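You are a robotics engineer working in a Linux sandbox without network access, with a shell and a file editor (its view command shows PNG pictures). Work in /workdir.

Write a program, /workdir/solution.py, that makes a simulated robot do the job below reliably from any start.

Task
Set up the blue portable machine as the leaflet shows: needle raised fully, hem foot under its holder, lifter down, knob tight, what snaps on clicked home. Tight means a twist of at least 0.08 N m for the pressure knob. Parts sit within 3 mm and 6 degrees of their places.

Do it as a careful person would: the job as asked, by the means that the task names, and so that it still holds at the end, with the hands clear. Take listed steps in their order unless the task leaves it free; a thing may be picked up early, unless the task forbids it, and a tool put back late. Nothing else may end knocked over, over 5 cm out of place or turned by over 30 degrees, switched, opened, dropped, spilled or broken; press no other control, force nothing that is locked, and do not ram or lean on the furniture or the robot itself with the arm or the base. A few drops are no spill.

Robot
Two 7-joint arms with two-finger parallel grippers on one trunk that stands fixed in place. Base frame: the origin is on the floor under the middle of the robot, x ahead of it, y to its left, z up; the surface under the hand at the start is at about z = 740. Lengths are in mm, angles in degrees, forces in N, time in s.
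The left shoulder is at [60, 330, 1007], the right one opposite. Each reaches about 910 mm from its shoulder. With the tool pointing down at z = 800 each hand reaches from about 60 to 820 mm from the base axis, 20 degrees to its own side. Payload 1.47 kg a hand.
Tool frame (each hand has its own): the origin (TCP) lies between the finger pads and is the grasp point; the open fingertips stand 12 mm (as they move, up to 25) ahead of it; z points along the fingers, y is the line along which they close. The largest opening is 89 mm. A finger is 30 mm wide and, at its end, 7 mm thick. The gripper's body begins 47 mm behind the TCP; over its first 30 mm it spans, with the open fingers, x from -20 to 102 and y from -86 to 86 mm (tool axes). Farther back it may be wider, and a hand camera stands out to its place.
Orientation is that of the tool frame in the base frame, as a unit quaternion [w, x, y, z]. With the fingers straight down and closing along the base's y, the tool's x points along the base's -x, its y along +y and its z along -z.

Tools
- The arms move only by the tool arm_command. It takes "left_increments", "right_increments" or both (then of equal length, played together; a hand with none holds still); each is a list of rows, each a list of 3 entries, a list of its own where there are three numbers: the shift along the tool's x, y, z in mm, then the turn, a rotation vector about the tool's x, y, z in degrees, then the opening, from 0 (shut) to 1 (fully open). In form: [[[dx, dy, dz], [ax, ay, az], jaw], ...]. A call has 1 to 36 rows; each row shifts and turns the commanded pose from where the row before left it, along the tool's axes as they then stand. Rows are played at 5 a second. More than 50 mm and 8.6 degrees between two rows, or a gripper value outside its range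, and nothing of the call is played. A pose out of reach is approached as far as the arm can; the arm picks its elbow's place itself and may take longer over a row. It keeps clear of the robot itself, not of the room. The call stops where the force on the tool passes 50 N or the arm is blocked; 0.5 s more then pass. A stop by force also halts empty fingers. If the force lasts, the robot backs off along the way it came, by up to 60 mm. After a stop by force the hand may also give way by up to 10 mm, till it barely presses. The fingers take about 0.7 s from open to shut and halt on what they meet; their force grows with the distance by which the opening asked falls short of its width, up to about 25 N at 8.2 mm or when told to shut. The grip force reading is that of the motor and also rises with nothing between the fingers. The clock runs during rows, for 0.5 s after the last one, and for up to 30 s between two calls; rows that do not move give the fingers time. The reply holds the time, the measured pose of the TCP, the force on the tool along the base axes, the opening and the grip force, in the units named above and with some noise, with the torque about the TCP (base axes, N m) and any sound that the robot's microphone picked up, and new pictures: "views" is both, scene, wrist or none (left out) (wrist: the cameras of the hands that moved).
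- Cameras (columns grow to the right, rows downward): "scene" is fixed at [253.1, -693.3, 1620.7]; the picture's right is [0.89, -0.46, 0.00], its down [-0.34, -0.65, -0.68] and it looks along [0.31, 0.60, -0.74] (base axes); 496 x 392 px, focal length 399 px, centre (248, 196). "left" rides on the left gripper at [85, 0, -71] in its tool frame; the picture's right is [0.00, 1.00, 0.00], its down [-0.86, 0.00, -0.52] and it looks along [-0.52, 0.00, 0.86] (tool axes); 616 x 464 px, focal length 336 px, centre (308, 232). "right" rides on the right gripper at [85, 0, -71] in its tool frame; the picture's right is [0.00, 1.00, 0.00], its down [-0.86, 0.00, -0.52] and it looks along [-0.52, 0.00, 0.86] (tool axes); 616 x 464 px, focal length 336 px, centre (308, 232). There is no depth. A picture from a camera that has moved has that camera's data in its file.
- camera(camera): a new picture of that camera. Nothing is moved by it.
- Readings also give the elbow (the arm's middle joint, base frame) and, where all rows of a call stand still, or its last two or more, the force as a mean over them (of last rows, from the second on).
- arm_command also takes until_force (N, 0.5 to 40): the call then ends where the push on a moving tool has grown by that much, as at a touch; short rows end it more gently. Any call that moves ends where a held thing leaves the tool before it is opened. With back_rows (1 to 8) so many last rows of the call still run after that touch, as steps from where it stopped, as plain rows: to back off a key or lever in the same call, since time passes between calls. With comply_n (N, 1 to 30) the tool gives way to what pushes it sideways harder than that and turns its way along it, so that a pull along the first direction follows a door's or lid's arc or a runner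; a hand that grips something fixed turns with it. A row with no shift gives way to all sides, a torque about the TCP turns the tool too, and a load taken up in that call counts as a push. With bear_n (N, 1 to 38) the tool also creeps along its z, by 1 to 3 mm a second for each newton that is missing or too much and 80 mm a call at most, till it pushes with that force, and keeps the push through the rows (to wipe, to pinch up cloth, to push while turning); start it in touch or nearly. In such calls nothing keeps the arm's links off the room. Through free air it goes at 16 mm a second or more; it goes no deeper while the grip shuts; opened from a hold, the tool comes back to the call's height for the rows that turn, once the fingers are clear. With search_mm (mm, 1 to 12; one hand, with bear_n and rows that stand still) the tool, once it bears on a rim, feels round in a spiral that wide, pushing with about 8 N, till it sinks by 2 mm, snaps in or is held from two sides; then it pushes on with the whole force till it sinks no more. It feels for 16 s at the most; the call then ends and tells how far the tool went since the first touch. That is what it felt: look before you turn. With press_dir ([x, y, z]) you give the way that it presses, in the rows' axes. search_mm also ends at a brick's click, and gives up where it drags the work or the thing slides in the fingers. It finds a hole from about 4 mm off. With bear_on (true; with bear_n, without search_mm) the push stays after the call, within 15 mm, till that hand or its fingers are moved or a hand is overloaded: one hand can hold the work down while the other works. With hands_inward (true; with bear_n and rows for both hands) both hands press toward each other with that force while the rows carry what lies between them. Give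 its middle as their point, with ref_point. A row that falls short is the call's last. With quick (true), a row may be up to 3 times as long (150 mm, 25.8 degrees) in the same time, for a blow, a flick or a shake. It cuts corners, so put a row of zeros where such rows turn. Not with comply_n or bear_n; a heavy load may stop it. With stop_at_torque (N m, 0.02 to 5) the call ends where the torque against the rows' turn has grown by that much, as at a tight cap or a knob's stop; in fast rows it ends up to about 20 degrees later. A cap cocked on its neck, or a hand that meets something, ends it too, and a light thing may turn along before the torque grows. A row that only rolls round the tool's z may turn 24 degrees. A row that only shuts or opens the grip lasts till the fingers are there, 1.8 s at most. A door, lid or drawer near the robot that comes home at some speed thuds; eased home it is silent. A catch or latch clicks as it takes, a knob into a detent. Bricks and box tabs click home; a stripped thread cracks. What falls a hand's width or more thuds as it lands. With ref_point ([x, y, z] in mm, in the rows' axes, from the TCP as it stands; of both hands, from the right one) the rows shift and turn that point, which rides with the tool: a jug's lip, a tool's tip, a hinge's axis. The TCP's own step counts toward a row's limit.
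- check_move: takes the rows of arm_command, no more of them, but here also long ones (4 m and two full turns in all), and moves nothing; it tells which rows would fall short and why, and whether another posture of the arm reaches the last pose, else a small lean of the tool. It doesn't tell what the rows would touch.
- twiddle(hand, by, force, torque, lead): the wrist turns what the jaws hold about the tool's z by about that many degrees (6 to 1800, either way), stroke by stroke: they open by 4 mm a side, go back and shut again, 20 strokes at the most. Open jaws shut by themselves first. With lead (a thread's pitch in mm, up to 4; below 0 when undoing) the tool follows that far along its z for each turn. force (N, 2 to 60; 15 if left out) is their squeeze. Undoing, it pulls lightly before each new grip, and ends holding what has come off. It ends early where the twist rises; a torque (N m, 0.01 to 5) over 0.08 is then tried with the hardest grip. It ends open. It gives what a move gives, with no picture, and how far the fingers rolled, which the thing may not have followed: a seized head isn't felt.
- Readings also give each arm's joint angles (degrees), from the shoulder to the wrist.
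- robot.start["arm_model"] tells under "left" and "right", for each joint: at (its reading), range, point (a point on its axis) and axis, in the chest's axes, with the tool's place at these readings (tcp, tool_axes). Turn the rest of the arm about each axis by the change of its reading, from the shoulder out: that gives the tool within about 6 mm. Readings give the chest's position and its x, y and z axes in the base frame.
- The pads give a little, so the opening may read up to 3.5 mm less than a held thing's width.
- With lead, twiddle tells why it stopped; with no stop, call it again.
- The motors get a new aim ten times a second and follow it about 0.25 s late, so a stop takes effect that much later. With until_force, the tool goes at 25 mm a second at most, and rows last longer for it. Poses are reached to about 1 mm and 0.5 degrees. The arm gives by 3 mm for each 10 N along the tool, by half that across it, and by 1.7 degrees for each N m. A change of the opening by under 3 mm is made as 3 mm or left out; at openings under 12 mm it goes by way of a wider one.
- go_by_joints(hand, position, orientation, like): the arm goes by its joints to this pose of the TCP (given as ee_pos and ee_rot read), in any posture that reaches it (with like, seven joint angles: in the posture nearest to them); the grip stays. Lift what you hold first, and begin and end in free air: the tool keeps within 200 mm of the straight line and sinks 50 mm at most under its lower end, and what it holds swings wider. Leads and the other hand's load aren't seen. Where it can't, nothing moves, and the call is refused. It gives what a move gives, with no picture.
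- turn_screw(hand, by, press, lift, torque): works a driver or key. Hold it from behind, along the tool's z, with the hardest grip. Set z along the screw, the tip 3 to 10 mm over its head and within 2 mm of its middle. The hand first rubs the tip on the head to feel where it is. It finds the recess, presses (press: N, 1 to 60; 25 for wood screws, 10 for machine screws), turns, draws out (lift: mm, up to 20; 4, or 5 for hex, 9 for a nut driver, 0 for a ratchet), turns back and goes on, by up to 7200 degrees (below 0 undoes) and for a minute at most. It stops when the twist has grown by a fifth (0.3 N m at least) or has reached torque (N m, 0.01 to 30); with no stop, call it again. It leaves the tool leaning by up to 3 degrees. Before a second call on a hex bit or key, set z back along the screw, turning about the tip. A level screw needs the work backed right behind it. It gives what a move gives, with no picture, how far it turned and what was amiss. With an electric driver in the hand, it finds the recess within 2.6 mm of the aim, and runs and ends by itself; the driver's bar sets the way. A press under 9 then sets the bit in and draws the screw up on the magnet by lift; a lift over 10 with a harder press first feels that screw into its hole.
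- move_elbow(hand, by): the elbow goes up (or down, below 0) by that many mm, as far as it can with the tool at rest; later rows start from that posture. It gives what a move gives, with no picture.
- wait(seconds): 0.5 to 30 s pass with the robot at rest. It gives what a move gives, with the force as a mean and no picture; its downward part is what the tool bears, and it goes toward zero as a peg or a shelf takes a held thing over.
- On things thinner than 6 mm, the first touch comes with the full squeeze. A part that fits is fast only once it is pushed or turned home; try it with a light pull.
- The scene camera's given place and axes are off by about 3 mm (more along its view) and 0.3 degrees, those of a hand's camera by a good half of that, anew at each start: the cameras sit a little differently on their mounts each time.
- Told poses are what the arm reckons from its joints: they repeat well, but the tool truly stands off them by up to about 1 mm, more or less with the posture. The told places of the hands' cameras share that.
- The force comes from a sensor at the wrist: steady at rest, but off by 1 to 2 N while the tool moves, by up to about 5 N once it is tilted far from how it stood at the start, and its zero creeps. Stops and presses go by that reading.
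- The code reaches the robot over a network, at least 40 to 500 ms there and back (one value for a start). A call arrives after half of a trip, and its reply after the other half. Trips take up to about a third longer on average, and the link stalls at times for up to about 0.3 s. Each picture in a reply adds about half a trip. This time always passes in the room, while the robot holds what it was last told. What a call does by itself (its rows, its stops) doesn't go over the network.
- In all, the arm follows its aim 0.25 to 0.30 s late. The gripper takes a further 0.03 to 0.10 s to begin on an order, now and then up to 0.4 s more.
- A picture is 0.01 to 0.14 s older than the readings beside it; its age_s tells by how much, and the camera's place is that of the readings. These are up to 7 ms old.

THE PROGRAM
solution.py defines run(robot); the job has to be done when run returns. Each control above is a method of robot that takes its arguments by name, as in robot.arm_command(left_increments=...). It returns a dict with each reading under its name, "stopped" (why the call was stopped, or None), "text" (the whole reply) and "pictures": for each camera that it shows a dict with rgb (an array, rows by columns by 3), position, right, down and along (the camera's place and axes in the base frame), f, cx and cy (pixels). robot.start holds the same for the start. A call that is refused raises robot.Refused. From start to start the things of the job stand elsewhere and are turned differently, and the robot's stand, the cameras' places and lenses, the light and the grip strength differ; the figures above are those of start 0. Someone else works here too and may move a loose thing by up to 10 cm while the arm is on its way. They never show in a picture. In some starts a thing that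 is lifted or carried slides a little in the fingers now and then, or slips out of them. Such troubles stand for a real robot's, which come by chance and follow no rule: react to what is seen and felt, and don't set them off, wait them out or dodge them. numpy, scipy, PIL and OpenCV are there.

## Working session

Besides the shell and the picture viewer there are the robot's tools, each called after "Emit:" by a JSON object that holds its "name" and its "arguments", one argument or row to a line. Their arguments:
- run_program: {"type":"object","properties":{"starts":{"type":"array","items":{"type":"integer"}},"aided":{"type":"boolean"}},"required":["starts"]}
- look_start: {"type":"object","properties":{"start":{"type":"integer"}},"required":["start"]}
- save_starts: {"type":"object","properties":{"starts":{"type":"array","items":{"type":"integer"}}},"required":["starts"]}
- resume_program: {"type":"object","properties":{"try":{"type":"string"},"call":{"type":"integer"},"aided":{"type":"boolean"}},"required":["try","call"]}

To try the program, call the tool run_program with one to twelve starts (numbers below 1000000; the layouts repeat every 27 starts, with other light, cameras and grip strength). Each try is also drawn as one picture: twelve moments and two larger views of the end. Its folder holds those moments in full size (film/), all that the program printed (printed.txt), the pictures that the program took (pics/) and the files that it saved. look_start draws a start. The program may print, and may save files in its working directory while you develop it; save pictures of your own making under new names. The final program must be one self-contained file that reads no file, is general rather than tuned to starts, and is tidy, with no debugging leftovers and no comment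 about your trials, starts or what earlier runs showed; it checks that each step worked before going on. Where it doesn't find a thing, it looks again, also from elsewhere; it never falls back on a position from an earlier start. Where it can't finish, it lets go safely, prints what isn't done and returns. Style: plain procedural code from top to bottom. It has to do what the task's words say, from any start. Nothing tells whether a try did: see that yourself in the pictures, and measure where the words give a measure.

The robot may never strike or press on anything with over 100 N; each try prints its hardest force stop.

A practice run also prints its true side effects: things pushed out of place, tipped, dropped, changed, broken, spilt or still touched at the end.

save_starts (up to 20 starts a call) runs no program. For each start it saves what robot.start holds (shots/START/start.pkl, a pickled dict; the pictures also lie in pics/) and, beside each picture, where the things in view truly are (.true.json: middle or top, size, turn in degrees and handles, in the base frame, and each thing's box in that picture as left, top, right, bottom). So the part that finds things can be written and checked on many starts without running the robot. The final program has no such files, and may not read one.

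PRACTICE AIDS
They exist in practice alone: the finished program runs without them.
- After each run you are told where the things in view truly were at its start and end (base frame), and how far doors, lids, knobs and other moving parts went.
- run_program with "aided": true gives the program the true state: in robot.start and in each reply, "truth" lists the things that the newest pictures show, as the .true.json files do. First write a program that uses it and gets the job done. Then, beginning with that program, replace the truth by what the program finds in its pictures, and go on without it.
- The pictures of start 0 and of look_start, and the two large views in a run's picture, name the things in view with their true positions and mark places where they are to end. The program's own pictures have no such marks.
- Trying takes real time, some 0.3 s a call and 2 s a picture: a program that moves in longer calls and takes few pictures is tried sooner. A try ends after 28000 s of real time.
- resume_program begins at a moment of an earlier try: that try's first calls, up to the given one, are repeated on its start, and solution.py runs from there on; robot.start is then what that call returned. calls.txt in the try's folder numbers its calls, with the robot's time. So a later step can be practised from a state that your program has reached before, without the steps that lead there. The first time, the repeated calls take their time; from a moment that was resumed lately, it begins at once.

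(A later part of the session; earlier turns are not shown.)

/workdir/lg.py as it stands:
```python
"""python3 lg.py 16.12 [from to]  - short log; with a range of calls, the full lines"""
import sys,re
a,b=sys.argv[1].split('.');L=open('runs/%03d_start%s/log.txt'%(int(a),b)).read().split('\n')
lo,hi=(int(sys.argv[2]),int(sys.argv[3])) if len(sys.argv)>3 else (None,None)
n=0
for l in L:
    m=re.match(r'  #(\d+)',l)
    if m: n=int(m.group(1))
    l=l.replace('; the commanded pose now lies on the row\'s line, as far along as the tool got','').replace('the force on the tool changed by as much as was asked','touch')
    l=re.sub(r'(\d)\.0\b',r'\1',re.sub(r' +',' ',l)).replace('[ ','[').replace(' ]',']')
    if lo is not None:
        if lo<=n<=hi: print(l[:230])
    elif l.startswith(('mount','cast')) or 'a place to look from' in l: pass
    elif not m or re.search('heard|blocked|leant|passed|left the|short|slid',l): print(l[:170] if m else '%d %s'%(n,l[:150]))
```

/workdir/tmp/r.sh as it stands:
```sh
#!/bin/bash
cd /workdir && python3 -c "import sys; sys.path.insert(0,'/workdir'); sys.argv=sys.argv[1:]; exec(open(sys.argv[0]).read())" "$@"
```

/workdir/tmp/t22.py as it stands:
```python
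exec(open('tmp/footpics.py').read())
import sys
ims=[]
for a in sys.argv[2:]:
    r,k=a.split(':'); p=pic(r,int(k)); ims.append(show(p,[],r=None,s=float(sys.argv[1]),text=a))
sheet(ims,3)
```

Emit:
{"name": "run_program", "arguments": {
  "starts": [73,46,8,1,19]
}}

```text
start 73: the program ran to its end; ended at 630 s after 343 calls; force stops 0; side effects: none; picture: runs/051_start73/film.png
truly, at the start (base frame, mm): bobbin case middle [499.0, 366.0, 750.0], turned -108.0 degrees; wound bobbin middle [469.0, 302.0, 750.0], turned -108.0 degrees; bed extension middle [458.0, -63.0, 765.0], turned -80.0 degrees; rolled hem foot middle [428.0, 390.0, 758.0], turned -108.0 degrees; spool felt middle [561.0, -351.0, 754.0], turned -69.0 degrees; cotton reel middle [678.0, -307.0, 765.0], turned -69.0 degrees; spool felt middle [584.0, -412.0, 754.0], turned -69.0 degrees; cotton reel middle [701.0, -368.0, 765.0], turned -69.0 degrees; hook cover middle [611.0, 308.0, 757.0], turned 150.0 degrees; unwound bobbin middle [411.0, 321.0, 750.0], turned -108.0 degrees; pressure knob middle [513.0, 270.0, 752.0], turned -108.0 degrees; spool post middle [734.0, -286.0, 784.0], turned -69.0 degrees; spool cap middle [619.0, -329.0, 751.0], turned -69.0 degrees; spool post middle [752.0, -333.0, 784.0], turned -69.0 degrees; spool cap middle [642.0, -390.0, 751.0], turned -69.0 degrees; foot lifter middle [611.0, 23.0, 890.0], turned to 0.1 degrees (shut 0.0, open 50.0)
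truly, at the end (base frame, mm): bobbin case middle [499.0, 366.0, 750.0], turned -108.0 degrees; wound bobbin middle [469.0, 302.0, 750.0], turned -108.0 degrees; bed extension middle [458.0, -63.0, 765.0], turned -80.0 degrees; rolled hem foot middle [342.0, -32.0, 742.0], turned -51.0 degrees; spool felt middle [561.0, -351.0, 754.0], turned -69.0 degrees; cotton reel middle [678.0, -307.0, 765.0], turned -69.0 degrees; spool felt middle [584.0, -412.0, 754.0], turned -69.0 degrees; cotton reel middle [701.0, -368.0, 765.0], turned -69.0 degrees; hook cover middle [611.0, 308.0, 757.0], turned 150.0 degrees; unwound bobbin middle [411.0, 321.0, 750.0], turned -108.0 degrees; pressure knob middle [513.0, 270.0, 752.0], turned -108.0 degrees; spool post middle [734.0, -286.0, 784.0], turned -69.0 degrees; spool cap middle [619.0, -329.0, 751.0], turned -69.0 degrees; spool post middle [752.0, -333.0, 784.0], turned -69.0 degrees; spool cap middle [642.0, -390.0, 751.0], turned -69.0 degrees; foot lifter middle [611.0, 23.0, 890.0], turned to 0.1 degrees (shut 0.0, open 50.0)
truly, parts that move: foot lifter turns from 0 (shut) to 50 (open) degrees: 0.1 at the start, 0.1 to 0.1 on the way, 0.1 at the end; balance wheel turns from 0 (shut) to 200 (open) degrees: -0 at the start, -0 to -0 on the way, -0 at the end; foot holder slides from 0 (shut) to 9 (open) mm: 0 at the start, 0 to 0 on the way, 0 at the end
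Trying again: the jaws did not shut on the hem foot
Trying again: stopped (left hand): the held thing left the tool; the commanded pose is now the measured one
A view is left out: stopped (right hand): the held thing left the tool; the commanded pose is now the measured one

start 46: the program ran to its end; ended at 598 s after 350 calls; force stops 0; side effects: none; picture: runs/051_start46/film.png
truly, at the start (base frame, mm): bobbin case middle [499.0, 366.0, 750.0], turned -108.0 degrees; wound bobbin middle [469.0, 302.0, 750.0], turned -108.0 degrees; bed extension middle [458.0, -63.0, 765.0], turned -80.0 degrees; rolled hem foot middle [428.0, 390.0, 758.0], turned -108.0 degrees; spool felt middle [561.0, -351.0, 754.0], turned -69.0 degrees; cotton reel middle [678.0, -307.0, 765.0], turned -69.0 degrees; spool felt middle [584.0, -412.0, 754.0], turned -69.0 degrees; cotton reel middle [701.0, -368.0, 765.0], turned -69.0 degrees; hook cover middle [611.0, 308.0, 757.0], turned 150.0 degrees; unwound bobbin middle [411.0, 321.0, 750.0], turned -108.0 degrees; pressure knob middle [513.0, 270.0, 752.0], turned -108.0 degrees; spool post middle [734.0, -286.0, 784.0], turned -69.0 degrees; spool cap middle [619.0, -329.0, 751.0], turned -69.0 degrees; spool post middle [752.0, -333.0, 784.0], turned -69.0 degrees; spool cap middle [642.0, -390.0, 751.0], turned -69.0 degrees; foot lifter middle [611.0, 23.0, 890.0], turned to 0.1 degrees (shut 0.0, open 50.0)
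truly, at the end (base frame, mm): bobbin case middle [499.0, 366.0, 750.0], turned -108.0 degrees; wound bobbin middle [469.0, 302.0, 750.0], turned -108.0 degrees; bed extension middle [458.0, -63.0, 765.0], turned -80.0 degrees; rolled hem foot middle [341.0, -31.0, 742.0], turned -53.0 degrees; spool felt middle [561.0, -351.0, 754.0], turned -69.0 degrees; cotton reel middle [678.0, -307.0, 765.0], turned -69.0 degrees; spool felt middle [584.0, -412.0, 754.0], turned -69.0 degrees; cotton reel middle [701.0, -368.0, 765.0], turned -69.0 degrees; hook cover middle [611.0, 308.0, 757.0], turned 150.0 degrees; unwound bobbin middle [411.0, 321.0, 750.0], turned -108.0 degrees; pressure knob middle [513.0, 270.0, 752.0], turned -108.0 degrees; spool post middle [734.0, -286.0, 784.0], turned -69.0 degrees; spool cap middle [619.0, -329.0, 751.0], turned -69.0 degrees; spool post middle [752.0, -333.0, 784.0], turned -69.0 degrees; spool cap middle [642.0, -390.0, 751.0], turned -69.0 degrees; foot lifter middle [611.0, 23.0, 890.0], turned to 0.1 degrees (shut 0.0, open 50.0)
truly, parts that move: foot lifter turns from 0 (shut) to 50 (open) degrees: 0.1 at the start, 0.1 to 0.1 on the way, 0.1 at the end; balance wheel turns from 0 (shut) to 200 (open) degrees: -0 at the start, -0 to -0 on the way, -0 at the end
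Trying again: the jaws did not shut on the hem foot
Trying again: the hem foot lies otherwise than it seemed
Trying again: the hem foot does not stay where it was seen
Trying again: the hem foot is not where it was seen

start 8: the program ran to its end; ended at 581 s after 305 calls; force stops 0; side effects: none; picture: runs/051_start8/film.png
truly, at the start (base frame, mm): bobbin case middle [615.0, 352.0, 750.0], turned -73.0 degrees; wound bobbin middle [626.0, 282.0, 750.0], turned -73.0 degrees; bed extension middle [411.0, 33.0, 765.0], turned -44.0 degrees; rolled hem foot middle [543.0, 331.0, 758.0], turned -73.0 degrees; spool felt middle [569.0, -252.0, 754.0], turned -102.0 degrees; cotton reel middle [692.0, -277.0, 765.0], turned -102.0 degrees; spool felt middle [556.0, -315.0, 754.0], turned -102.0 degrees; cotton reel middle [679.0, -341.0, 765.0], turned -102.0 degrees; hook cover middle [483.0, 393.0, 752.0], turned 174.0 degrees; unwound bobbin middle [569.0, 264.0, 750.0], turned -73.0 degrees; pressure knob middle [681.0, 281.0, 752.0], turned -73.0 degrees; spool post middle [751.0, -289.0, 784.0], turned -102.0 degrees; spool cap middle [630.0, -264.0, 751.0], turned -102.0 degrees; spool post middle [741.0, -338.0, 784.0], turned -102.0 degrees; spool cap middle [617.0, -328.0, 751.0], turned -102.0 degrees; brass bush middle [555.0, -677.0, 749.0], turned -90.0 degrees
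truly, at the end (base frame, mm): bobbin case middle [615.0, 352.0, 750.0], turned -73.0 degrees; wound bobbin middle [626.0, 282.0, 750.0], turned -73.0 degrees; bed extension middle [411.0, 34.0, 765.0], turned -44.0 degrees; rolled hem foot middle [482.0, -36.0, 742.0], turned 8.0 degrees; spool felt middle [569.0, -252.0, 754.0], turned -102.0 degrees; cotton reel middle [692.0, -277.0, 765.0], turned -102.0 degrees; spool felt middle [556.0, -315.0, 754.0], turned -102.0 degrees; cotton reel middle [679.0, -341.0, 765.0], turned -102.0 degrees; hook cover middle [483.0, 393.0, 752.0], turned 174.0 degrees; unwound bobbin middle [569.0, 264.0, 750.0], turned -73.0 degrees; pressure knob middle [681.0, 281.0, 752.0], turned -73.0 degrees; spool post middle [751.0, -289.0, 784.0], turned -102.0 degrees; spool cap middle [630.0, -264.0, 751.0], turned -102.0 degrees; spool post middle [741.0, -338.0, 784.0], turned -102.0 degrees; spool cap middle [617.0, -328.0, 751.0], turned -102.0 degrees; portable machine middle [676.0, 4.0, 866.0], turned -90.0 degrees
truly, parts that move: balance wheel turns from 0 (shut) to 200 (open) degrees: -0 at the start, -0 to -0 on the way, -0 at the end; foot lifter turns from 0 (shut) to 50 (open) degrees: 0.1 at the start, 0.1 to 0.1 on the way, 0.1 at the end
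ep) for h in HANDS for g in step['other_holds'][8:] if lean_of(g['G']) > 40 for o in grip_options(t, h, g, 0)], 'ends'))
               ~~~~~~~~^^^^^^^^^^^^^^^^^^^^^^^^^^^^^^^^^^^^^^^^^^^^^^^^^^^^^^^^^^^^^^^^^^^^^^^^^^^^^^^^^^^^^^^^^^^^^^^^^^^^^^^^^^^^^^^^^^^^^^^^^^^^^^^^^^^^^^^^^^^
  File "solution.py", line 2103, in g
    try: r = f(*a, **k)
             ~^^^^^^^^^
  File "solution.py", line 652, in begin_at
    raise Trouble('no arm reaches ' + what)
<run_path>.Trouble: no arm reaches ends

start 1: the program ran to its end; ended at 326 s after 187 calls; force stops 0; side effects: none; picture: runs/051_start1/film.png
truly, at the start (base frame, mm): bobbin case middle [570.0, 382.0, 750.0], turned -111.0 degrees; wound bobbin middle [535.0, 320.0, 750.0], turned -111.0 degrees; bed extension middle [405.0, 31.0, 765.0], turned -92.0 degrees; rolled hem foot middle [500.0, 410.0, 758.0], turned -111.0 degrees; spool felt middle [578.0, -271.0, 754.0], turned -107.0 degrees; cotton reel middle [698.0, -307.0, 765.0], turned -107.0 degrees; spool felt middle [559.0, -333.0, 754.0], turned -107.0 degrees; cotton reel middle [679.0, -369.0, 765.0], turned -107.0 degrees; hook cover middle [623.0, 440.0, 753.0], turned -96.0 degrees; unwound bobbin middle [479.0, 342.0, 750.0], turned -111.0 degrees; pressure knob middle [577.0, 285.0, 752.0], turned -111.0 degrees; spool post middle [755.0, -324.0, 784.0], turned -107.0 degrees; spool cap middle [637.0, -289.0, 751.0], turned -107.0 degrees; spool post middle [741.0, -372.0, 784.0], turned -107.0 degrees; spool cap middle [619.0, -351.0, 751.0], turned -107.0 degrees; foot lifter middle [611.0, 23.0, 890.0], turned to 0.1 degrees (shut 0.0, open 50.0)
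truly, at the end (base frame, mm): bobbin case middle [570.0, 382.0, 750.0], turned -111.0 degrees; wound bobbin middle [535.0, 320.0, 750.0], turned -111.0 degrees; bed extension middle [405.0, 31.0, 765.0], turned -92.0 degrees; rolled hem foot middle [401.0, 116.0, 742.0], turned 1.0 degrees; spool felt middle [578.0, -271.0, 754.0], turned -107.0 degrees; cotton reel middle [698.0, -307.0, 765.0], turned -107.0 degrees; spool felt middle [559.0, -333.0, 754.0], turned -107.0 degrees; cotton reel middle [679.0, -369.0, 765.0], turned -107.0 degrees; hook cover middle [623.0, 440.0, 753.0], turned -96.0 degrees; unwound bobbin middle [479.0, 342.0, 750.0], turned -111.0 degrees; pressure knob middle [577.0, 285.0, 752.0], turned -111.0 degrees; spool post middle [755.0, -324.0, 784.0], turned -107.0 degrees; spool cap middle [637.0, -289.0, 751.0], turned -107.0 degrees; spool post middle [741.0, -372.0, 784.0], turned -107.0 degrees; spool cap middle [619.0, -351.0, 751.0], turned -107.0 degrees; foot lifter middle [611.0, 23.0, 890.0], turned to 0.1 degrees (shut 0.0, open 50.0)
truly, parts that move: foot lifter turns from 0 (shut) to 50 (open) degrees: 0.1 at the start, 0.1 to 0.1 on the way, 0.1 at the end; balance wheel turns from 0 (shut) to 200 (open) degrees: -0 at the start, -0 to -0 on the way, -0 at the end
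ep) for h in HANDS for g in step['other_holds'][8:] if lean_of(g['G']) > 40 for o in grip_options(t, h, g, 0)], 'ends'))
               ~~~~~~~~^^^^^^^^^^^^^^^^^^^^^^^^^^^^^^^^^^^^^^^^^^^^^^^^^^^^^^^^^^^^^^^^^^^^^^^^^^^^^^^^^^^^^^^^^^^^^^^^^^^^^^^^^^^^^^^^^^^^^^^^^^^^^^^^^^^^^^^^^^^
  File "solution.py", line 2103, in g
    try: r = f(*a, **k)
             ~^^^^^^^^^
  File "solution.py", line 652, in begin_at
    raise Trouble('no arm reaches ' + what)
<run_path>.Trouble: no arm reaches ends

start 19: the program ran to its end; ended at 270 s after 151 calls; force stops 0; side effects: none; picture: runs/051_start19/film.png
truly, at the start (base frame, mm): bobbin case middle [499.0, 366.0, 750.0], turned -108.0 degrees; wound bobbin middle [469.0, 302.0, 750.0], turned -108.0 degrees; bed extension middle [458.0, -63.0, 765.0], turned -80.0 degrees; rolled hem foot middle [428.0, 390.0, 758.0], turned -108.0 degrees; spool felt middle [561.0, -351.0, 754.0], turned -69.0 degrees; cotton reel middle [678.0, -307.0, 765.0], turned -69.0 degrees; spool felt middle [584.0, -412.0, 754.0], turned -69.0 degrees; cotton reel middle [701.0, -368.0, 765.0], turned -69.0 degrees; hook cover middle [611.0, 308.0, 757.0], turned 150.0 degrees; unwound bobbin middle [412.0, 321.0, 750.0], turned -108.0 degrees; pressure knob middle [513.0, 270.0, 752.0], turned -108.0 degrees; spool post middle [734.0, -286.0, 784.0], turned -69.0 degrees; spool cap middle [619.0, -330.0, 751.0], turned -69.0 degrees; spool post middle [751.0, -333.0, 784.0], turned -69.0 degrees; spool cap middle [642.0, -390.0, 751.0], turned -69.0 degrees; balance wheel middle [648.0, -190.0, 926.0], turned to -0.0 degrees (shut 0.0, open 200.0)
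truly, at the end (base frame, mm): bobbin case middle [499.0, 366.0, 750.0], turned -108.0 degrees; wound bobbin middle [469.0, 302.0, 750.0], turned -108.0 degrees; bed extension middle [458.0, -63.0, 765.0], turned -80.0 degrees; rolled hem foot middle [403.0, -9.0, 742.0], turned 15.0 degrees; spool felt middle [561.0, -351.0, 754.0], turned -69.0 degrees; cotton reel middle [678.0, -307.0, 765.0], turned -69.0 degrees; spool felt middle [584.0, -412.0, 754.0], turned -69.0 degrees; cotton reel middle [701.0, -368.0, 765.0], turned -69.0 degrees; hook cover middle [611.0, 308.0, 757.0], turned 150.0 degrees; unwound bobbin middle [412.0, 321.0, 750.0], turned -108.0 degrees; pressure knob middle [513.0, 270.0, 752.0], turned -108.0 degrees; spool post middle [734.0, -286.0, 784.0], turned -69.0 degrees; spool cap middle [619.0, -330.0, 751.0], turned -69.0 degrees; spool post middle [751.0, -333.0, 784.0], turned -69.0 degrees; spool cap middle [642.0, -390.0, 751.0], turned -69.0 degrees; foot lifter middle [611.0, 23.0, 890.0], turned to 0.1 degrees (shut 0.0, open 50.0)
truly, parts that move: balance wheel turns from 0 (shut) to 200 (open) degrees: -0 at the start, -0 to -0 on the way, -0 at the end; foot lifter turns from 0 (shut) to 50 (open) degrees: 0.1 at the start, 0.1 to 0.1 on the way, 0.1 at the end
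ep) for h in HANDS for g in step['other_holds'][8:] if lean_of(g['G']) > 40 for o in grip_options(t, h, g, 0)], 'ends'))
               ~~~~~~~~^^^^^^^^^^^^^^^^^^^^^^^^^^^^^^^^^^^^^^^^^^^^^^^^^^^^^^^^^^^^^^^^^^^^^^^^^^^^^^^^^^^^^^^^^^^^^^^^^^^^^^^^^^^^^^^^^^^^^^^^^^^^^^^^^^^^^^^^^^^
  File "solution.py", line 2103, in g
    try: r = f(*a, **k)
             ~^^^^^^^^^
  File "solution.py", line 652, in begin_at
    raise Trouble('no arm reaches ' + what)
<run_path>.Trouble: no arm reaches ends
```

```bash
cd /workdir; cat > tmp/brief.sh <<'E'
#!/bin/bash
# short view of a foot experiment
for s in "$@"; do echo "--- $s"; python3 lg.py $s | grep -vE "OTHER POSTURE|refused|out of reach|machine|^[0-9]+ +(File|raise|try|~|take|persist|return|Traceback)" | sed -E 's/(bobbin|knob|case|extension|cover|felt|reel|cap|post)\([^)]*\) ?//g; s/\[[-0-9, ]+\]\)//; s/(bobbin|knob|case|extension|cover)\(.*//; s/; the commanded.*//' | grep -vE "notice [0-9.]+s *$" | cut -c1-130; done
E
chmod +x tmp/brief.sh; tmp/brief.sh 51.73 51.46 | head -190
```

```text
--- 51.73
11 notice 5.5s foot(426,390,755|-17 0.74) 
18 notice 4.1s foot(427,388,759|-16 0.89) 
18 ===== flip hem foot call 18 t 35 cpu 14
19 begin_at the hem foot 0.5s ('left', 'cost 446', 'head 163 lean 9', 
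21 notice 2.8s foot(425,388,760|-17 0.89)
21 locate foot [426. 388.6 756. -0. -0. -17.] 0.70 
24 locate foot [425.7 388.6 756. 0. 0. -17.5] 0.68 
40 begin_at a bare place on the table 0.5s ('left', 'cost 22', 'head -120 lean 10', 
42 held moved [0.3 0. -0.1 -0. 0. -0.] 0.45
49 begin_at the hem foot 0.4s ('left', 'cost 110', 'head 59 lean 67', 
51 notice 2.5s foot(370,82,748|59 0.89)
51 locate foot [373.2 87.3 740. -0. 0. 59.8] 0.61 
54 locate foot [373.2 87.2 740. -0. 0. 60.3] 0.73 
 #60 t106 l [365.3 73.3 765.] F [-0.3 -0.4 -0.8] tz -0.00 w 0 stopped in row 2 (left hand): the held thing left the tool
64 !! Trying again: the jaws did not shut on the hem foot
65 begin_at the hem foot 0.2s ('left', 'cost 478', 'head 59 lean 66', 
67 notice 3.8s foot(362,88,749|51 0.89)
67 locate foot [364.8 94.2 740. -0. 0. 51.2] 0.71 
70 locate foot [365. 94.3 740. -0. 0. 52.4] 0.67 
77 UPRIGHT IN HAND 10.8
81 held moved [0.4 0. -0.3 0. 0.1 -0.] 0.65
85 begin_at a bare place on the table 0.3s ('left', 'cost 46', 'head -159 lean 41', 
89 ===== flip hem foot call 89 t 151 cpu 27
93 notice 7.6s foot(448,66,749|-152 0.75) 
94 begin_at the hem foot 0.1s ('left', 'cost 429', 'head -152 lean 10', 
96 notice 5.0s foot(449,66,744|-151 0.78)
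96 locate foot [450.1 67. 740. 0. 0. -151.9] 0.87 
99 locate foot [450.5 67.2 740. -0. -0. -151.9] 0.65 
116 begin_at a bare place on the table 0.4s ('left', 'cost 21', 'head 59 lean 10', 
118 held moved [0.1 -0. -0.3 0. -0.1 0.] 0.56
125 begin_at the hem foot 0.3s ('left', 'cost 108', 'head 59 lean 67', 
127 notice 4.0s foot(369,81,748|59 0.78)
127 locate foot [372.4 86.5 740. -0. 0. 60.4] 0.67 
130 locate foot [372.3 86.6 740. -0. 0. 60.5] 0.74 
138 UPRIGHT IN HAND 10.8
 #140 t240 l [329.9 126.1 811.7] F [0. -0.3 -0.4] tz -0.00 w 0 stopped (left hand): the held thing left the tool
140 begin_at a bare place on the table 0.5s stopped (left hand): the held thing left the tool
140 !! Trying again: stopped (left hand): the held thing left the tool
146 notice 7.9s foot(262,145,754|-43 0.76) 
149 begin_at the hem foot 0.4s ('right', 'cost 443', 'head 136 lean 9', 
151 notice 4.7s foot(259,146,745|-43 0.76)
151 locate foot [260.6 146.3 740. 0. -0. -43.4] 0.65 
154 locate foot [260.7 146.4 740. 0. 0. -43.3] 0.70 
 #166 t292 r [264.8 142.2 812.7] F [-0.2 -0.3 -0.5] tz 0.01 w 0 travel stopped (right hand): the held thing left the tool
166 !! A view is left out: stopped (right hand): the held thing left the tool
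170 notice 6.7s foot(280,130,752|-135 0.73) 
173 begin_at the hem foot 0.3s ('left', 'cost 98', 'head -135 lean 66', 
175 notice 3.6s foot(281,137,751|-137 0.73)
175 locate foot [274.2 131.2 740. -0. -0. -136.] 0.60 
178 locate foot [274.2 131. 740. -0. -0. -137.2] 0.59 
186 UPRIGHT IN HAND 10.8
193 held moved [-0.3 -0. -0.1 -0. 0. -0.] 0.42
199 begin_at a bare place on the table 0.4s ('left', 'cost 46', 'head 40 lean 42', 
203 ===== by_ends hem foot call 203 t 358 cpu 73
207 notice 7.6s sole(389,43,742|-137 0.89) 
210 begin_at ends 0.2s ('right', 'cost 187', 'head -47 lean 45', 
212 notice 4.7s sole(390,44,741|-136 0.89)
212 locate sole [390.5 44.2 740. -0. 0. -136.7] 0.93 
215 locate sole [390.6 44.2 740. -0. 0. -136.8] 0.90 
220 BY ENDS [88.8, 36.8]
228 begin_at a bare place on the table 0.7s ('right', 'cost 34', 'head 149 lean 45', 
230 held moved [0.5 -0.3 -0.2 0. 0. -0.] 0.98
237 begin_at the hem foot 0.3s ('left', 'cost 112', 'head 60 lean 67', 
239 notice 4.0s sole(341,85,742|59 0.89)
239 locate sole [342.5 87.1 740. -0. 0. 60.] 0.93 
242 locate sole [342.7 87.2 740. -0. 0. 60.2] 0.89 
253 begin_at a bare place on the table 0.5s ('left', 'cost 40', 'head 40 lean 42', 
261 notice 8.0s foot(394,81,747|-139 0.78) 
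264 begin_at the hem foot 0.3s ('left', 'cost 118', 'head -139 lean 66', 
266 notice 3.9s foot(400,86,752|-137 0.78)
266 locate foot [392.7 79.9 740. -0. -0. -138.3] 0.60 
269 locate foot [394.4 81.5 740. 0. 0. -139.1] 0.67 
277 UPRIGHT IN HAND 10.8
278 begin_at a bare place on the table 3.7s ('left', 'cost 61', 'head -120 lean 67', 
280 held moved [0.9 -0. -0.2 0. 0.1 0.] 0.62
284 ===== by_ends hem foot call 284 t 516 cpu 113
287 begin_at ends 0.2s ('right', 'cost 186', 'head -30 lean 45', 
289 notice 4.6s foot(432,48,741|-120 0.78)
289 locate foot [433.6 48.4 740. 0. 0. -120.4] 0.89 
292 locate foot [433.7 48.4 740. 0. 0. -120.2] 0.84 
302 BY ENDS [20, 36.8]
310 begin_at a bare place on the table 0.7s ('right', 'cost 34', 'head 149 lean 45', 
312 held moved [0.4 -0. 0. 0. -0. -0.] 0.47
319 begin_at the hem foot 0.2s ('left', 'cost 115', 'head 59 lean 67', 
321 notice 4.1s foot(340,81,747|60 0.78)
321 locate foot [343.2 86.8 740. -0. 0. 60.7] 0.74 
324 locate foot [342.9 86.4 740. -0. 0. 60.8] 0.72 
335 UPRIGHT IN HAND 10.8
336 begin_at a bare place on the table 9.5s ('left', 'cost 61', 'head 40 lean 66', 
338 held moved [0.3 0. -0.5 0. 0.1 -0.] 0.67
342 
--- 51.46
19 notice 4.1s foot(428,388,759|-15 0.87) 
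19 ===== flip hem foot call 19 t 35 cpu 15
20 begin_at the hem foot 0.5s ('left', 'cost 447', 'head 164 lean 9', 
22 notice 2.7s foot(426,388,758|-16 0.87)
22 locate foot [427.3 388.7 756. 0. -0. -16.7] 0.80 
25 locate foot [427.1 388.8 756. 0. 0. -16.9] 0.64 
38 begin_at a bare place on the table 0.6s ('left', 'cost 22', 'head -120 lean 9', 
40 held moved [-0.2 0. -0.1 0. 0. -0.] 0.63
48 begin_at the hem foot 0.4s ('left', 'cost 110', 'head 59 lean 67', 
50 notice 2.4s foot(368,80,749|60 0.87)
50 locate foot [372.1 86. 740. -0. 0. 60.4] 0.78 
53 locate foot [372.2 86.2 740. -0. 0. 60.6] 0.73 
 #61 t100 l [364.5 72.3 764.8] F [0.4 0. -0.6] tz -0.00 w 0 stopped in row 1 (left hand): the held thing left the tool
65 !! Trying again: the jaws did not shut on the hem foot
66 begin_at the hem foot 0.1s ('left', 'cost 489', 'head 60 lean 66', 
68 notice 4.1s foot(363,85,750|42 0.87)
68 locate foot [366.1 92.3 740. -0. 0. 42.9] 0.73 
68 !! Trying again: the hem foot lies otherwise than it seemed
69 begin_at the hem foot 0.3s ('left', 'cost 523', 'head 42 lean 66', 
71 notice 3.8s foot(361,87,750|43 0.87)
71 locate foot [366.6 92.2 740. -0. 0. 44.4] 0.73 
74 locate foot [366.7 92.4 740. -0. 0. 44.5] 0.70 
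82 UPRIGHT IN HAND 10.9
85 held moved [0.5 0. -0.6 0. 0.1 0.] 0.58
89 begin_at a bare place on the table 0.4s ('left', 'cost 58', 'head -119 lean 42', 
93 ===== flip hem foot call 93 t 147 cpu 33
98 notice 8.0s sole(410,216,740|64 0.89) 
101 begin_at the hem foot 0.3s ('left', 'cost 127', 'head 64 lean 66', 
103 notice 4.0s sole(408,214,742|63 0.89) 
103 locate sole [409.9 217. 740. 0. -0. 63.1] 0.82 
106 locate sole [410.3 217.5 740. -0. 0. 63.3] 0.87 
121 begin_at a bare place on the table 0.6s ('left', 'cost 41', 'head 40 lean 42', 
129 notice 7.5s foot(396,81,750|-142 0.71) 
132 begin_at the hem foot 0.4s ('left', 'cost 121', 'head -142 lean 66', 
134 notice 3.7s foot(403,86,752|-143 0.71)
134 locate foot [395.8 79.7 740. 0. 0. -141.1] 0.60 
137 locate foot [393.6 77.9 735.6 0. 0. -141.2] 0.44 
139 !! Trying again: the hem foot does not stay where it was seen
140 begin_at the hem foot 0.1s ('left', 'cost 252', 'head -141 lean 66', 
142 !! Trying again: the hem foot is not where it was seen
147 notice 7.9s foot(444,65,751|-129 0.73) 
148 begin_at the hem foot 0.1s ('left', 'cost 441', 'head -129 lean 10', 
150 notice 4.6s foot(443,63,743|-128 0.79)
150 locate foot [444.4 63.7 740. 0. 0. -128.8] 0.87 
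153 locate foot [444.5 64. 740. 0. 0. -128.3] 0.67 
167 held moved [1.1 0. -0.1 -0. 0.1 -0.] 0.64
171 begin_at a bare place on the table 0.3s ('left', 'cost 74', 'head -79 lean 10', 
173 held moved [0.4 0. 0.4 -0. 0.1 -0.] 0.80
181 begin_at the hem foot 0.3s ('left', 'cost 197', 'head -80 lean 67', 
183 notice 3.8s foot(461,15,752|-80 0.79)
183 locate foot [463.7 5.6 740. -0. -0. -80.6] 0.53 
186 locate foot [463.5 6.2 740. 0. 0. -80.6] 0.65 
197 UPRIGHT IN HAND 10.9
202 held moved [-0. -0. 0. -0. -0. 0.] 0.56
206 begin_at a bare place on the table 0.1s ('left', 'cost 46', 'head 40 lean 42', 
210 ===== by_ends hem foot call 210 t 348 cpu 82
214 notice 7.6s sole(390,82,741|-128 0.88) 
216 begin_at ends 0.2s ('right', 'cost 188', 'head -38 lean 45', 
218 notice 4.5s sole(389,82,740|-127 0.88)
218 locate sole [389.1 82.6 740. -0. 0. -127.9] 1.00 
221 locate sole [389.5 82.5 740. 0. 0. -126.5] 0.69 
228 BY ENDS [88.8, 36.8]
236 begin_at a bare place on the table 0.7s ('right', 'cost 34', 'head 149 lean 45', 
238 held moved [0.4 0.2 0. 0. -0. -0.] 0.64
244 begin_at the hem foot 0.2s ('left', 'cost 112', 'head 60 lean 67', 
246 notice 4.0s sole(340,84,742|57 0.90)
246 locate sole [341.8 85.9 740. 0. -0. 57.5] 0.93 
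249 locate sole [342. 86.5 740. 0. -0. 57.6] 0.81 
260 begin_at a bare place on the table 0.6s ('left', 'cost 40', 'head 40 lean 42', 
268 notice 7.5s foot(395,81,749|-140 0.70) 
271 begin_at the hem foot 0.3s ('left', 'cost 122', 'head -140 lean 66', 
273 notice 3.8s foot(401,86,752|-142 0.70)
273 locate foot [394.2 79.8 740. -0. -0. -139.6] 0.63 
276 locate foot [393.9 79.7 740. -0. -0. -140.5] 0.54 
287 UPRIGHT IN HAND 10.9
288 begin_at a bare place on the table 3.9s ('left', 'cost 61', 'head -120 lean 67', 
290 held moved [0.2 -0. -0.3 0. 0.1 0.] 0.45
294 ===== by_ends hem foot call 294 t 495 cpu 121
297 begin_at ends 0.2s ('right', 'cost 186', 'head -29 lean 45', 
299 notice 4.6s foot(430,49,749|-121 0.70)
299 locate foot [433.7 47.9 740. -0. 0. -120.6] 0.92 
302 locate foot [434. 48.1 740. 0. 0. -120.4] 0.83 
310 BY ENDS [20, 36.8]
318 begin_at a bare place on the table 0.7s ('right', 'cost 34', 'head 149 lean 45', 
320 held moved [0.4 -0. 0.5 0. 0. 0.] 0.77
327 begin_at the hem foot 0.2s ('left', 'cost 127', 'head 59 lean 67', 
329 notice 3.7s foot(338,79,749|60 0.70)
329 locate foot [342.4 85.5 740. -0. 0. 61.1] 0.76 
332 locate foot [342.3 85.4 740. -0. 0. 61.] 0.75 
342 UPRIGHT IN HAND 10.9
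343 begin_at a bare place on the table 10.8s ('left', 'cost 61', 'head 39 lean 67', 
345 held moved [0. -0. -0.2 0. 0. -0.] 0.53
349 
```

```bash
cd /workdir; tmp/brief.sh 51.8 51.1 51.19 | grep -vE "locate|held moved|notice [2-5]\.|no arm reaches ends" | head -120; python3 lg.py 51.73 54 64
```

```text
--- 51.8
18 ===== flip hem foot call 18 t 35 cpu 14
21 begin_at the hem foot 0.2s ('right', 'cost 100', 'head 17 lean 67', 
33 UPRIGHT IN HAND 14.5
38 begin_at a bare place on the table 1.4s ('right', 'cost 41', 'head 60 lean 42', 
42 ===== flip hem foot call 42 t 81 cpu 20
46 notice 7.5s sole(452,-81,742|-133 0.75)
48 begin_at the hem foot 0.1s ('left', 'cost 432', 'head -133 lean 9', 
50 !! Trying again: the hem foot is not where it was seen
54 notice 7.8s sole(452,-81,741|-132 0.74) cap
55 begin_at the hem foot 0.1s ('right', 'cost 433', 'head 47 lean 10', 
57 !! Trying again: the hem foot is not where it was seen
61 notice 7.7s sole(453,-81,742|-132 0.72)
62 begin_at the hem foot 0.1s ('left', 'cost 446', 'head 47 lean 10', 
82 begin_at a bare place on the table 0.6s ('left', 'cost 41', 'head -160 lean 10', 
92 begin_at the hem foot 0.6s ('left', 'cost 208', 'head 19 lean 67', 
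111 begin_at a bare place on the table 0.4s ('left', 'cost 48', 'head 60 lean 42', 
120 notice 7.3s foot(446,-81,752|-119 0.61) 
122 begin_at the hem foot 0.2s ('right', 'cost 479', 'head 60 lean 10', 
144 begin_at a bare place on the table 1.0s ('right', 'cost 73', 'head -140 lean 10', 
153 begin_at the hem foot 0.3s ('left', 'cost 198', 'head 39 lean 67', 
163 !! Trying again: the fingers met something on their way to the hem foot
166 begin_at the hem foot 0.2s ('right', 'cost 559', 'head -49 lean 10', 
186 begin_at a bare place on the table 0.4s ('right', 'cost 31', 'head -69 lean 9', 
195 begin_at the hem foot 0.2s ('left', 'cost 241', 'head 19 lean 67', 
210 UPRIGHT IN HAND 10.8
218 begin_at a bare place on the table 0.4s ('left', 'cost 50', 'head -119 lean 42', 
222 ===== by_ends hem foot call 222 t 420 cpu 100
228 notice 7.7s sole(456,257,741|56 0.82) 
229 begin_at ends 0.7s ('left', 'cost 356', 'head -33 lean 44', 
239 BY ENDS [36.8, 43.2]
241 begin_at a bare place on the table 0.4s ('left', 'cost 20', 'head -109 lean 45', 
250 begin_at the hem foot 0.2s ('right', 'cost 134', 'head -19 lean 67', 
269 begin_at a bare place on the table 1.2s ('right', 'cost 44', 'head -59 lean 42', 
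277 notice 7.3s foot(448,-25,746|121 0.67)
280 begin_at the hem foot 0.3s ('right', 'cost 123', 'head 121 lean 66', 
296 UPRIGHT IN HAND 10.8
297 begin_at a bare place on the table 3.9s ('right', 'cost 62', 'head 100 lean 67', 
303 ===== by_ends hem foot call 303 t 577 cpu 141
305 !! Traceback (most recent call last):
305 
305 
--- 51.1
11 notice 7.9s foot(499,409,756|-22 0.70) 
18 ===== flip hem foot call 18 t 35 cpu 19
21 begin_at the hem foot 0.4s ('left', 'cost 339', 'head -19 lean 66', 
32 UPRIGHT IN HAND 14.5
37 begin_at a bare place on the table 2.1s ('left', 'cost 41', 'head -59 lean 42', 
41 ===== flip hem foot call 41 t 77 cpu 27
47 notice 7.5s sole(398,210,741|114 0.95) 
49 begin_at the hem foot 0.3s ('left', 'cost 426', 'head 114 lean 9', 
66 begin_at a bare place on the table 0.8s ('left', 'cost 32', 'head 40 lean 9', 
76 begin_at the hem foot 0.3s ('left', 'cost 114', 'head 39 lean 67', 
78 !! Trying again: the hem foot is not where it was seen
87 notice 6.6s sole(491,-73,742|38 0.74) 
88 begin_at the hem foot 0.1s ('left', 'cost 110', 'head 38 lean 67', 
107 begin_at a bare place on the table 0.2s ('left', 'cost 38', 'head -59 lean 42', 
120 begin_at the hem foot 0.4s ('right', 'cost 478', 'head 120 lean 9', 
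145 begin_at a bare place on the table 0.5s ('right', 'cost 35', 'head 19 lean 9', 
154 begin_at the hem foot 0.3s ('left', 'cost 176', 'head 19 lean 67', 
170 UPRIGHT IN HAND 10.8
178 begin_at a bare place on the table 0.6s ('left', 'cost 49', 'head 80 lean 42', 
182 ===== by_ends hem foot call 182 t 319 cpu 89
187 notice 7.3s sole(401,113,741|-89 0.90) 
187 !! Traceback (most recent call last):
187 
187 
--- 51.19
18 ===== flip hem foot call 18 t 33 cpu 15
19 begin_at the hem foot 0.6s ('left', 'cost 445', 'head 162 lean 10', 
36 begin_at a bare place on the table 0.6s ('left', 'cost 23', 'head -120 lean 10', 
45 begin_at the hem foot 0.4s ('left', 'cost 110', 'head 59 lean 67', 
61 UPRIGHT IN HAND 10.9
66 begin_at a bare place on the table 0.6s ('left', 'cost 41', 'head 40 lean 42', 
70 ===== flip hem foot call 70 t 116 cpu 24
74 notice 7.8s sole(395,77,740|-138 0.87) 
75 begin_at the hem foot 0.1s ('left', 'cost 224', 'head -138 lean 66', 
77 !! Trying again: the hem foot is not where it was seen
83 begin_at the hem foot 0.1s ('left', 'cost 252', 'head -137 lean 66', 
107 begin_at a bare place on the table 0.3s ('left', 'cost 42', 'head -59 lean 42', 
115 notice 7.7s foot(400,172,744|120 0.64) ex
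117 begin_at the hem foot 0.2s ('right', 'cost 301', 'head 120 lean 66', 
130 UPRIGHT IN HAND 10.9
142 begin_at a bare place on the table 0.6s ('right', 'cost 47', 'head 100 lean 42', 
146 ===== by_ends hem foot call 146 t 264 cpu 62
150 notice 6.5s sole(402,-8,742|-75 0.81)
150 !! Traceback (most recent call last):
150 
150 
 #54 P9 picture left w 24.5
locate foot [373.2 87.2 740. -0. 0. 60.3] 0.73 
 #55 t100 l [365.6 73.8 783.1] F [0.2 0.2 -0.7] tz -0.00 w 24.5 
 #56 t102 l [365.4 73.7 764.3] F [0. -0.6 -0.9] tz -0.00 w 24.5 until_force=6 
 #57 t103 l [365.4 73.4 764.] F [-0.6 -0.1 -0.3] tz 0.01 w 24.5 until_force=3 stopped in row 3 (left hand): touch
 #58 t104 l [365.5 73.5 764.] F [-0.4 0. -0.7] tz 0.01 w 24.5 
 #59 t105 l [365.3 73.4 765.] F [-0.3 -0.4 -0.7] tz 0.00 w 24.5 
 #60 t106 l [365.3 73.3 765.] F [-0.3 -0.4 -0.8] tz -0.00 w 0 stopped in row 2 (left hand): the held thing left the tool
 #61 t108 l [365.3 73.3 765.1] F [-0.3 -0.4 -0.2] tz 0.00 w 24.8 
 #62 t109 l [365.2 73.9 783.] F [-0.3 -0.1 -1.] tz -0.00 w 24.8 
 #63 t110 l [366.2 73.1 783.1] F [-0.1 -0.2 -0.6] tz 0.01 w 24.8 until_force=10 
 #64 t114 l [326.2 6.5 792.4] F [0.2 0. -0.6] tz 0.01 w 24.8 until_force=10 
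!! Trying again: the jaws did not shut on the hem foot
```

```bash
cd /workdir; python3 lg.py 51.8 46 64 | grep -E "picture|notice|locate" | cut -c1-140; python3 lg.py 51.19 74 86 | grep -E "picture|notice|locate" | cut -c1-140; python3 lg.py 51.8 153 164 | cut -c1-160;  python3 lg.py 51.1 66 88 | grep -E "picture|notice|locate" | cut -c1-140
```

```text
 #46 P7 picture right w 88.3
notice 7.5s extension(410,32,739|45 0.97) felt(556,-316,749|0 0.84) felt(569,-253,748|0 0.83) cap(626,-261,746|0 0.83) sole(452,-81,742|-133
 #50 P8 picture left w 88.8
notice 4.8s 
 #54 P9 picture right w 88.3
notice 7.8s extension(410,32,739|45 0.97) felt(569,-252,748|0 0.83) felt(556,-316,749|0 0.84) cap(627,-261,745|0 0.83) sole(452,-81,741|-132
 #57 P10 picture right w 88.3
notice 4.7s 
 #61 P11 picture left w 88.8
notice 7.7s extension(411,32,741|45 0.97) felt(558,-316,750|0 0.84) felt(571,-252,749|0 0.84) cap(629,-261,746|0 0.83) sole(453,-81,742|-132
 #64 P12 picture left w 88.8
notice 4.9s sole(453,-81,740|-132 0.78)
locate sole [453.1 -81.5 740. -0. 0. -132.6] 0.85 
 #74 P10 picture left w 89
notice 7.8s bobbin(468,301,744|0 1.00 red) bobbin(411,320,743|0 1.00 ) extension(457,-62,740|10 0.97) sole(395,77,740|-138 0.87) knob(513,27
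 #77 P11 picture left w 89
notice 4.3s foot(396,78,747|-145 0.53)
 #81 P12 picture right w 89
notice 3.9s sole(395,78,740|-137 0.65)
 #85 P13 picture left w 89
notice 4.6s sole(395,77,739|-138 0.65)
locate sole [395.7 77.4 740. 0. 0. -138.4] 0.97 
 #153 t305 l [410.4 -93.2 793.4] F [-0.5 0. -0.7] tz -0.00 w 88.3 
begin_at the hem foot 0.3s ('left', 'cost 198', 'head 39 lean 67', [75, 51, -4, 88, -56, 85, 141])
 #154 t306 l [410.2 -93. 793.4] F [-0.3 -0.3 -0.5] tz -0.00 w 88.3 
 #155 P24 picture left w 88.3
notice 3.6s foot(477,-35,749|39 0.69)
locate foot [483.2 -30.7 740. -0. 0. 40.5] 0.77 
 #156 t312 l [471.1 -41.7 782.3] F [-0.4 -0.1 -0.5] tz 0.01 w 23.9 
 #157 t313 l [471. -41.8 782.3] F [-0.3 -0.2 -0.5] tz 0.00 w 23.9 
 #158 P25 picture left w 23.9
locate foot [482.4 -31.3 740. -0. -0. 40.3] 0.74 
 #159 t315 l [470.6 -40.3 782.2] F [-0.1 -0.3 -0.3] tz 0.01 w 23.9 
 #160 t316 l [470.9 -40.4 779.5] F [-0.4 -0.2 -0.1] tz 0.00 w 23.9 until_force=6 stopped in row 3 (left hand): touch
 #161 t317 l [470.9 -41.7 782.8] F [-0.2 0. -0.5] tz 0.00 w 23.9 
 #162 t318 l [469. -43.7 782.6] F [-0.4 -0.2 -0.2] tz 0.01 w 23.9 until_force=10 
 #163 t322 l [409.3 -93.9 792.3] F [-0.1 -0.3 -0.3] tz 0.01 w 23.9 until_force=10 
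!! Trying again: the fingers met something on their way to the hem foot
 #164 t326 l [439.9 314.1 1130.5] F [-0.2 0. -0.2] tz 0.01 w 23.9 travel 
 #68 P10 picture left w 14.7
 #78 P11 picture left w 88.8
notice 4.1s 
 #83 P12 picture left w 88.8
notice 7.6s bobbin(535,317,743|0 1.00 red) bobbin(479,339,743|0 1.00 ) extension(404,31,743|-1 0.98) knob(572,280,744|0 0.70)
 #87 P13 picture left w 88.8
notice 6.6s extension(404,28,741|-1 0.98) sole(491,-73,742|38 0.74) knob(577,283,743|0 0.70) knob(530,309,745|0 0.49)
```

```bash
cd /workdir; tmp/r.sh tmp/t22.py 1 51.8:8 51.8:10 51.19:11 51.8:24 51.8:25 51.1:11 2>&1 | tail -3
```

```text
(no output)
```

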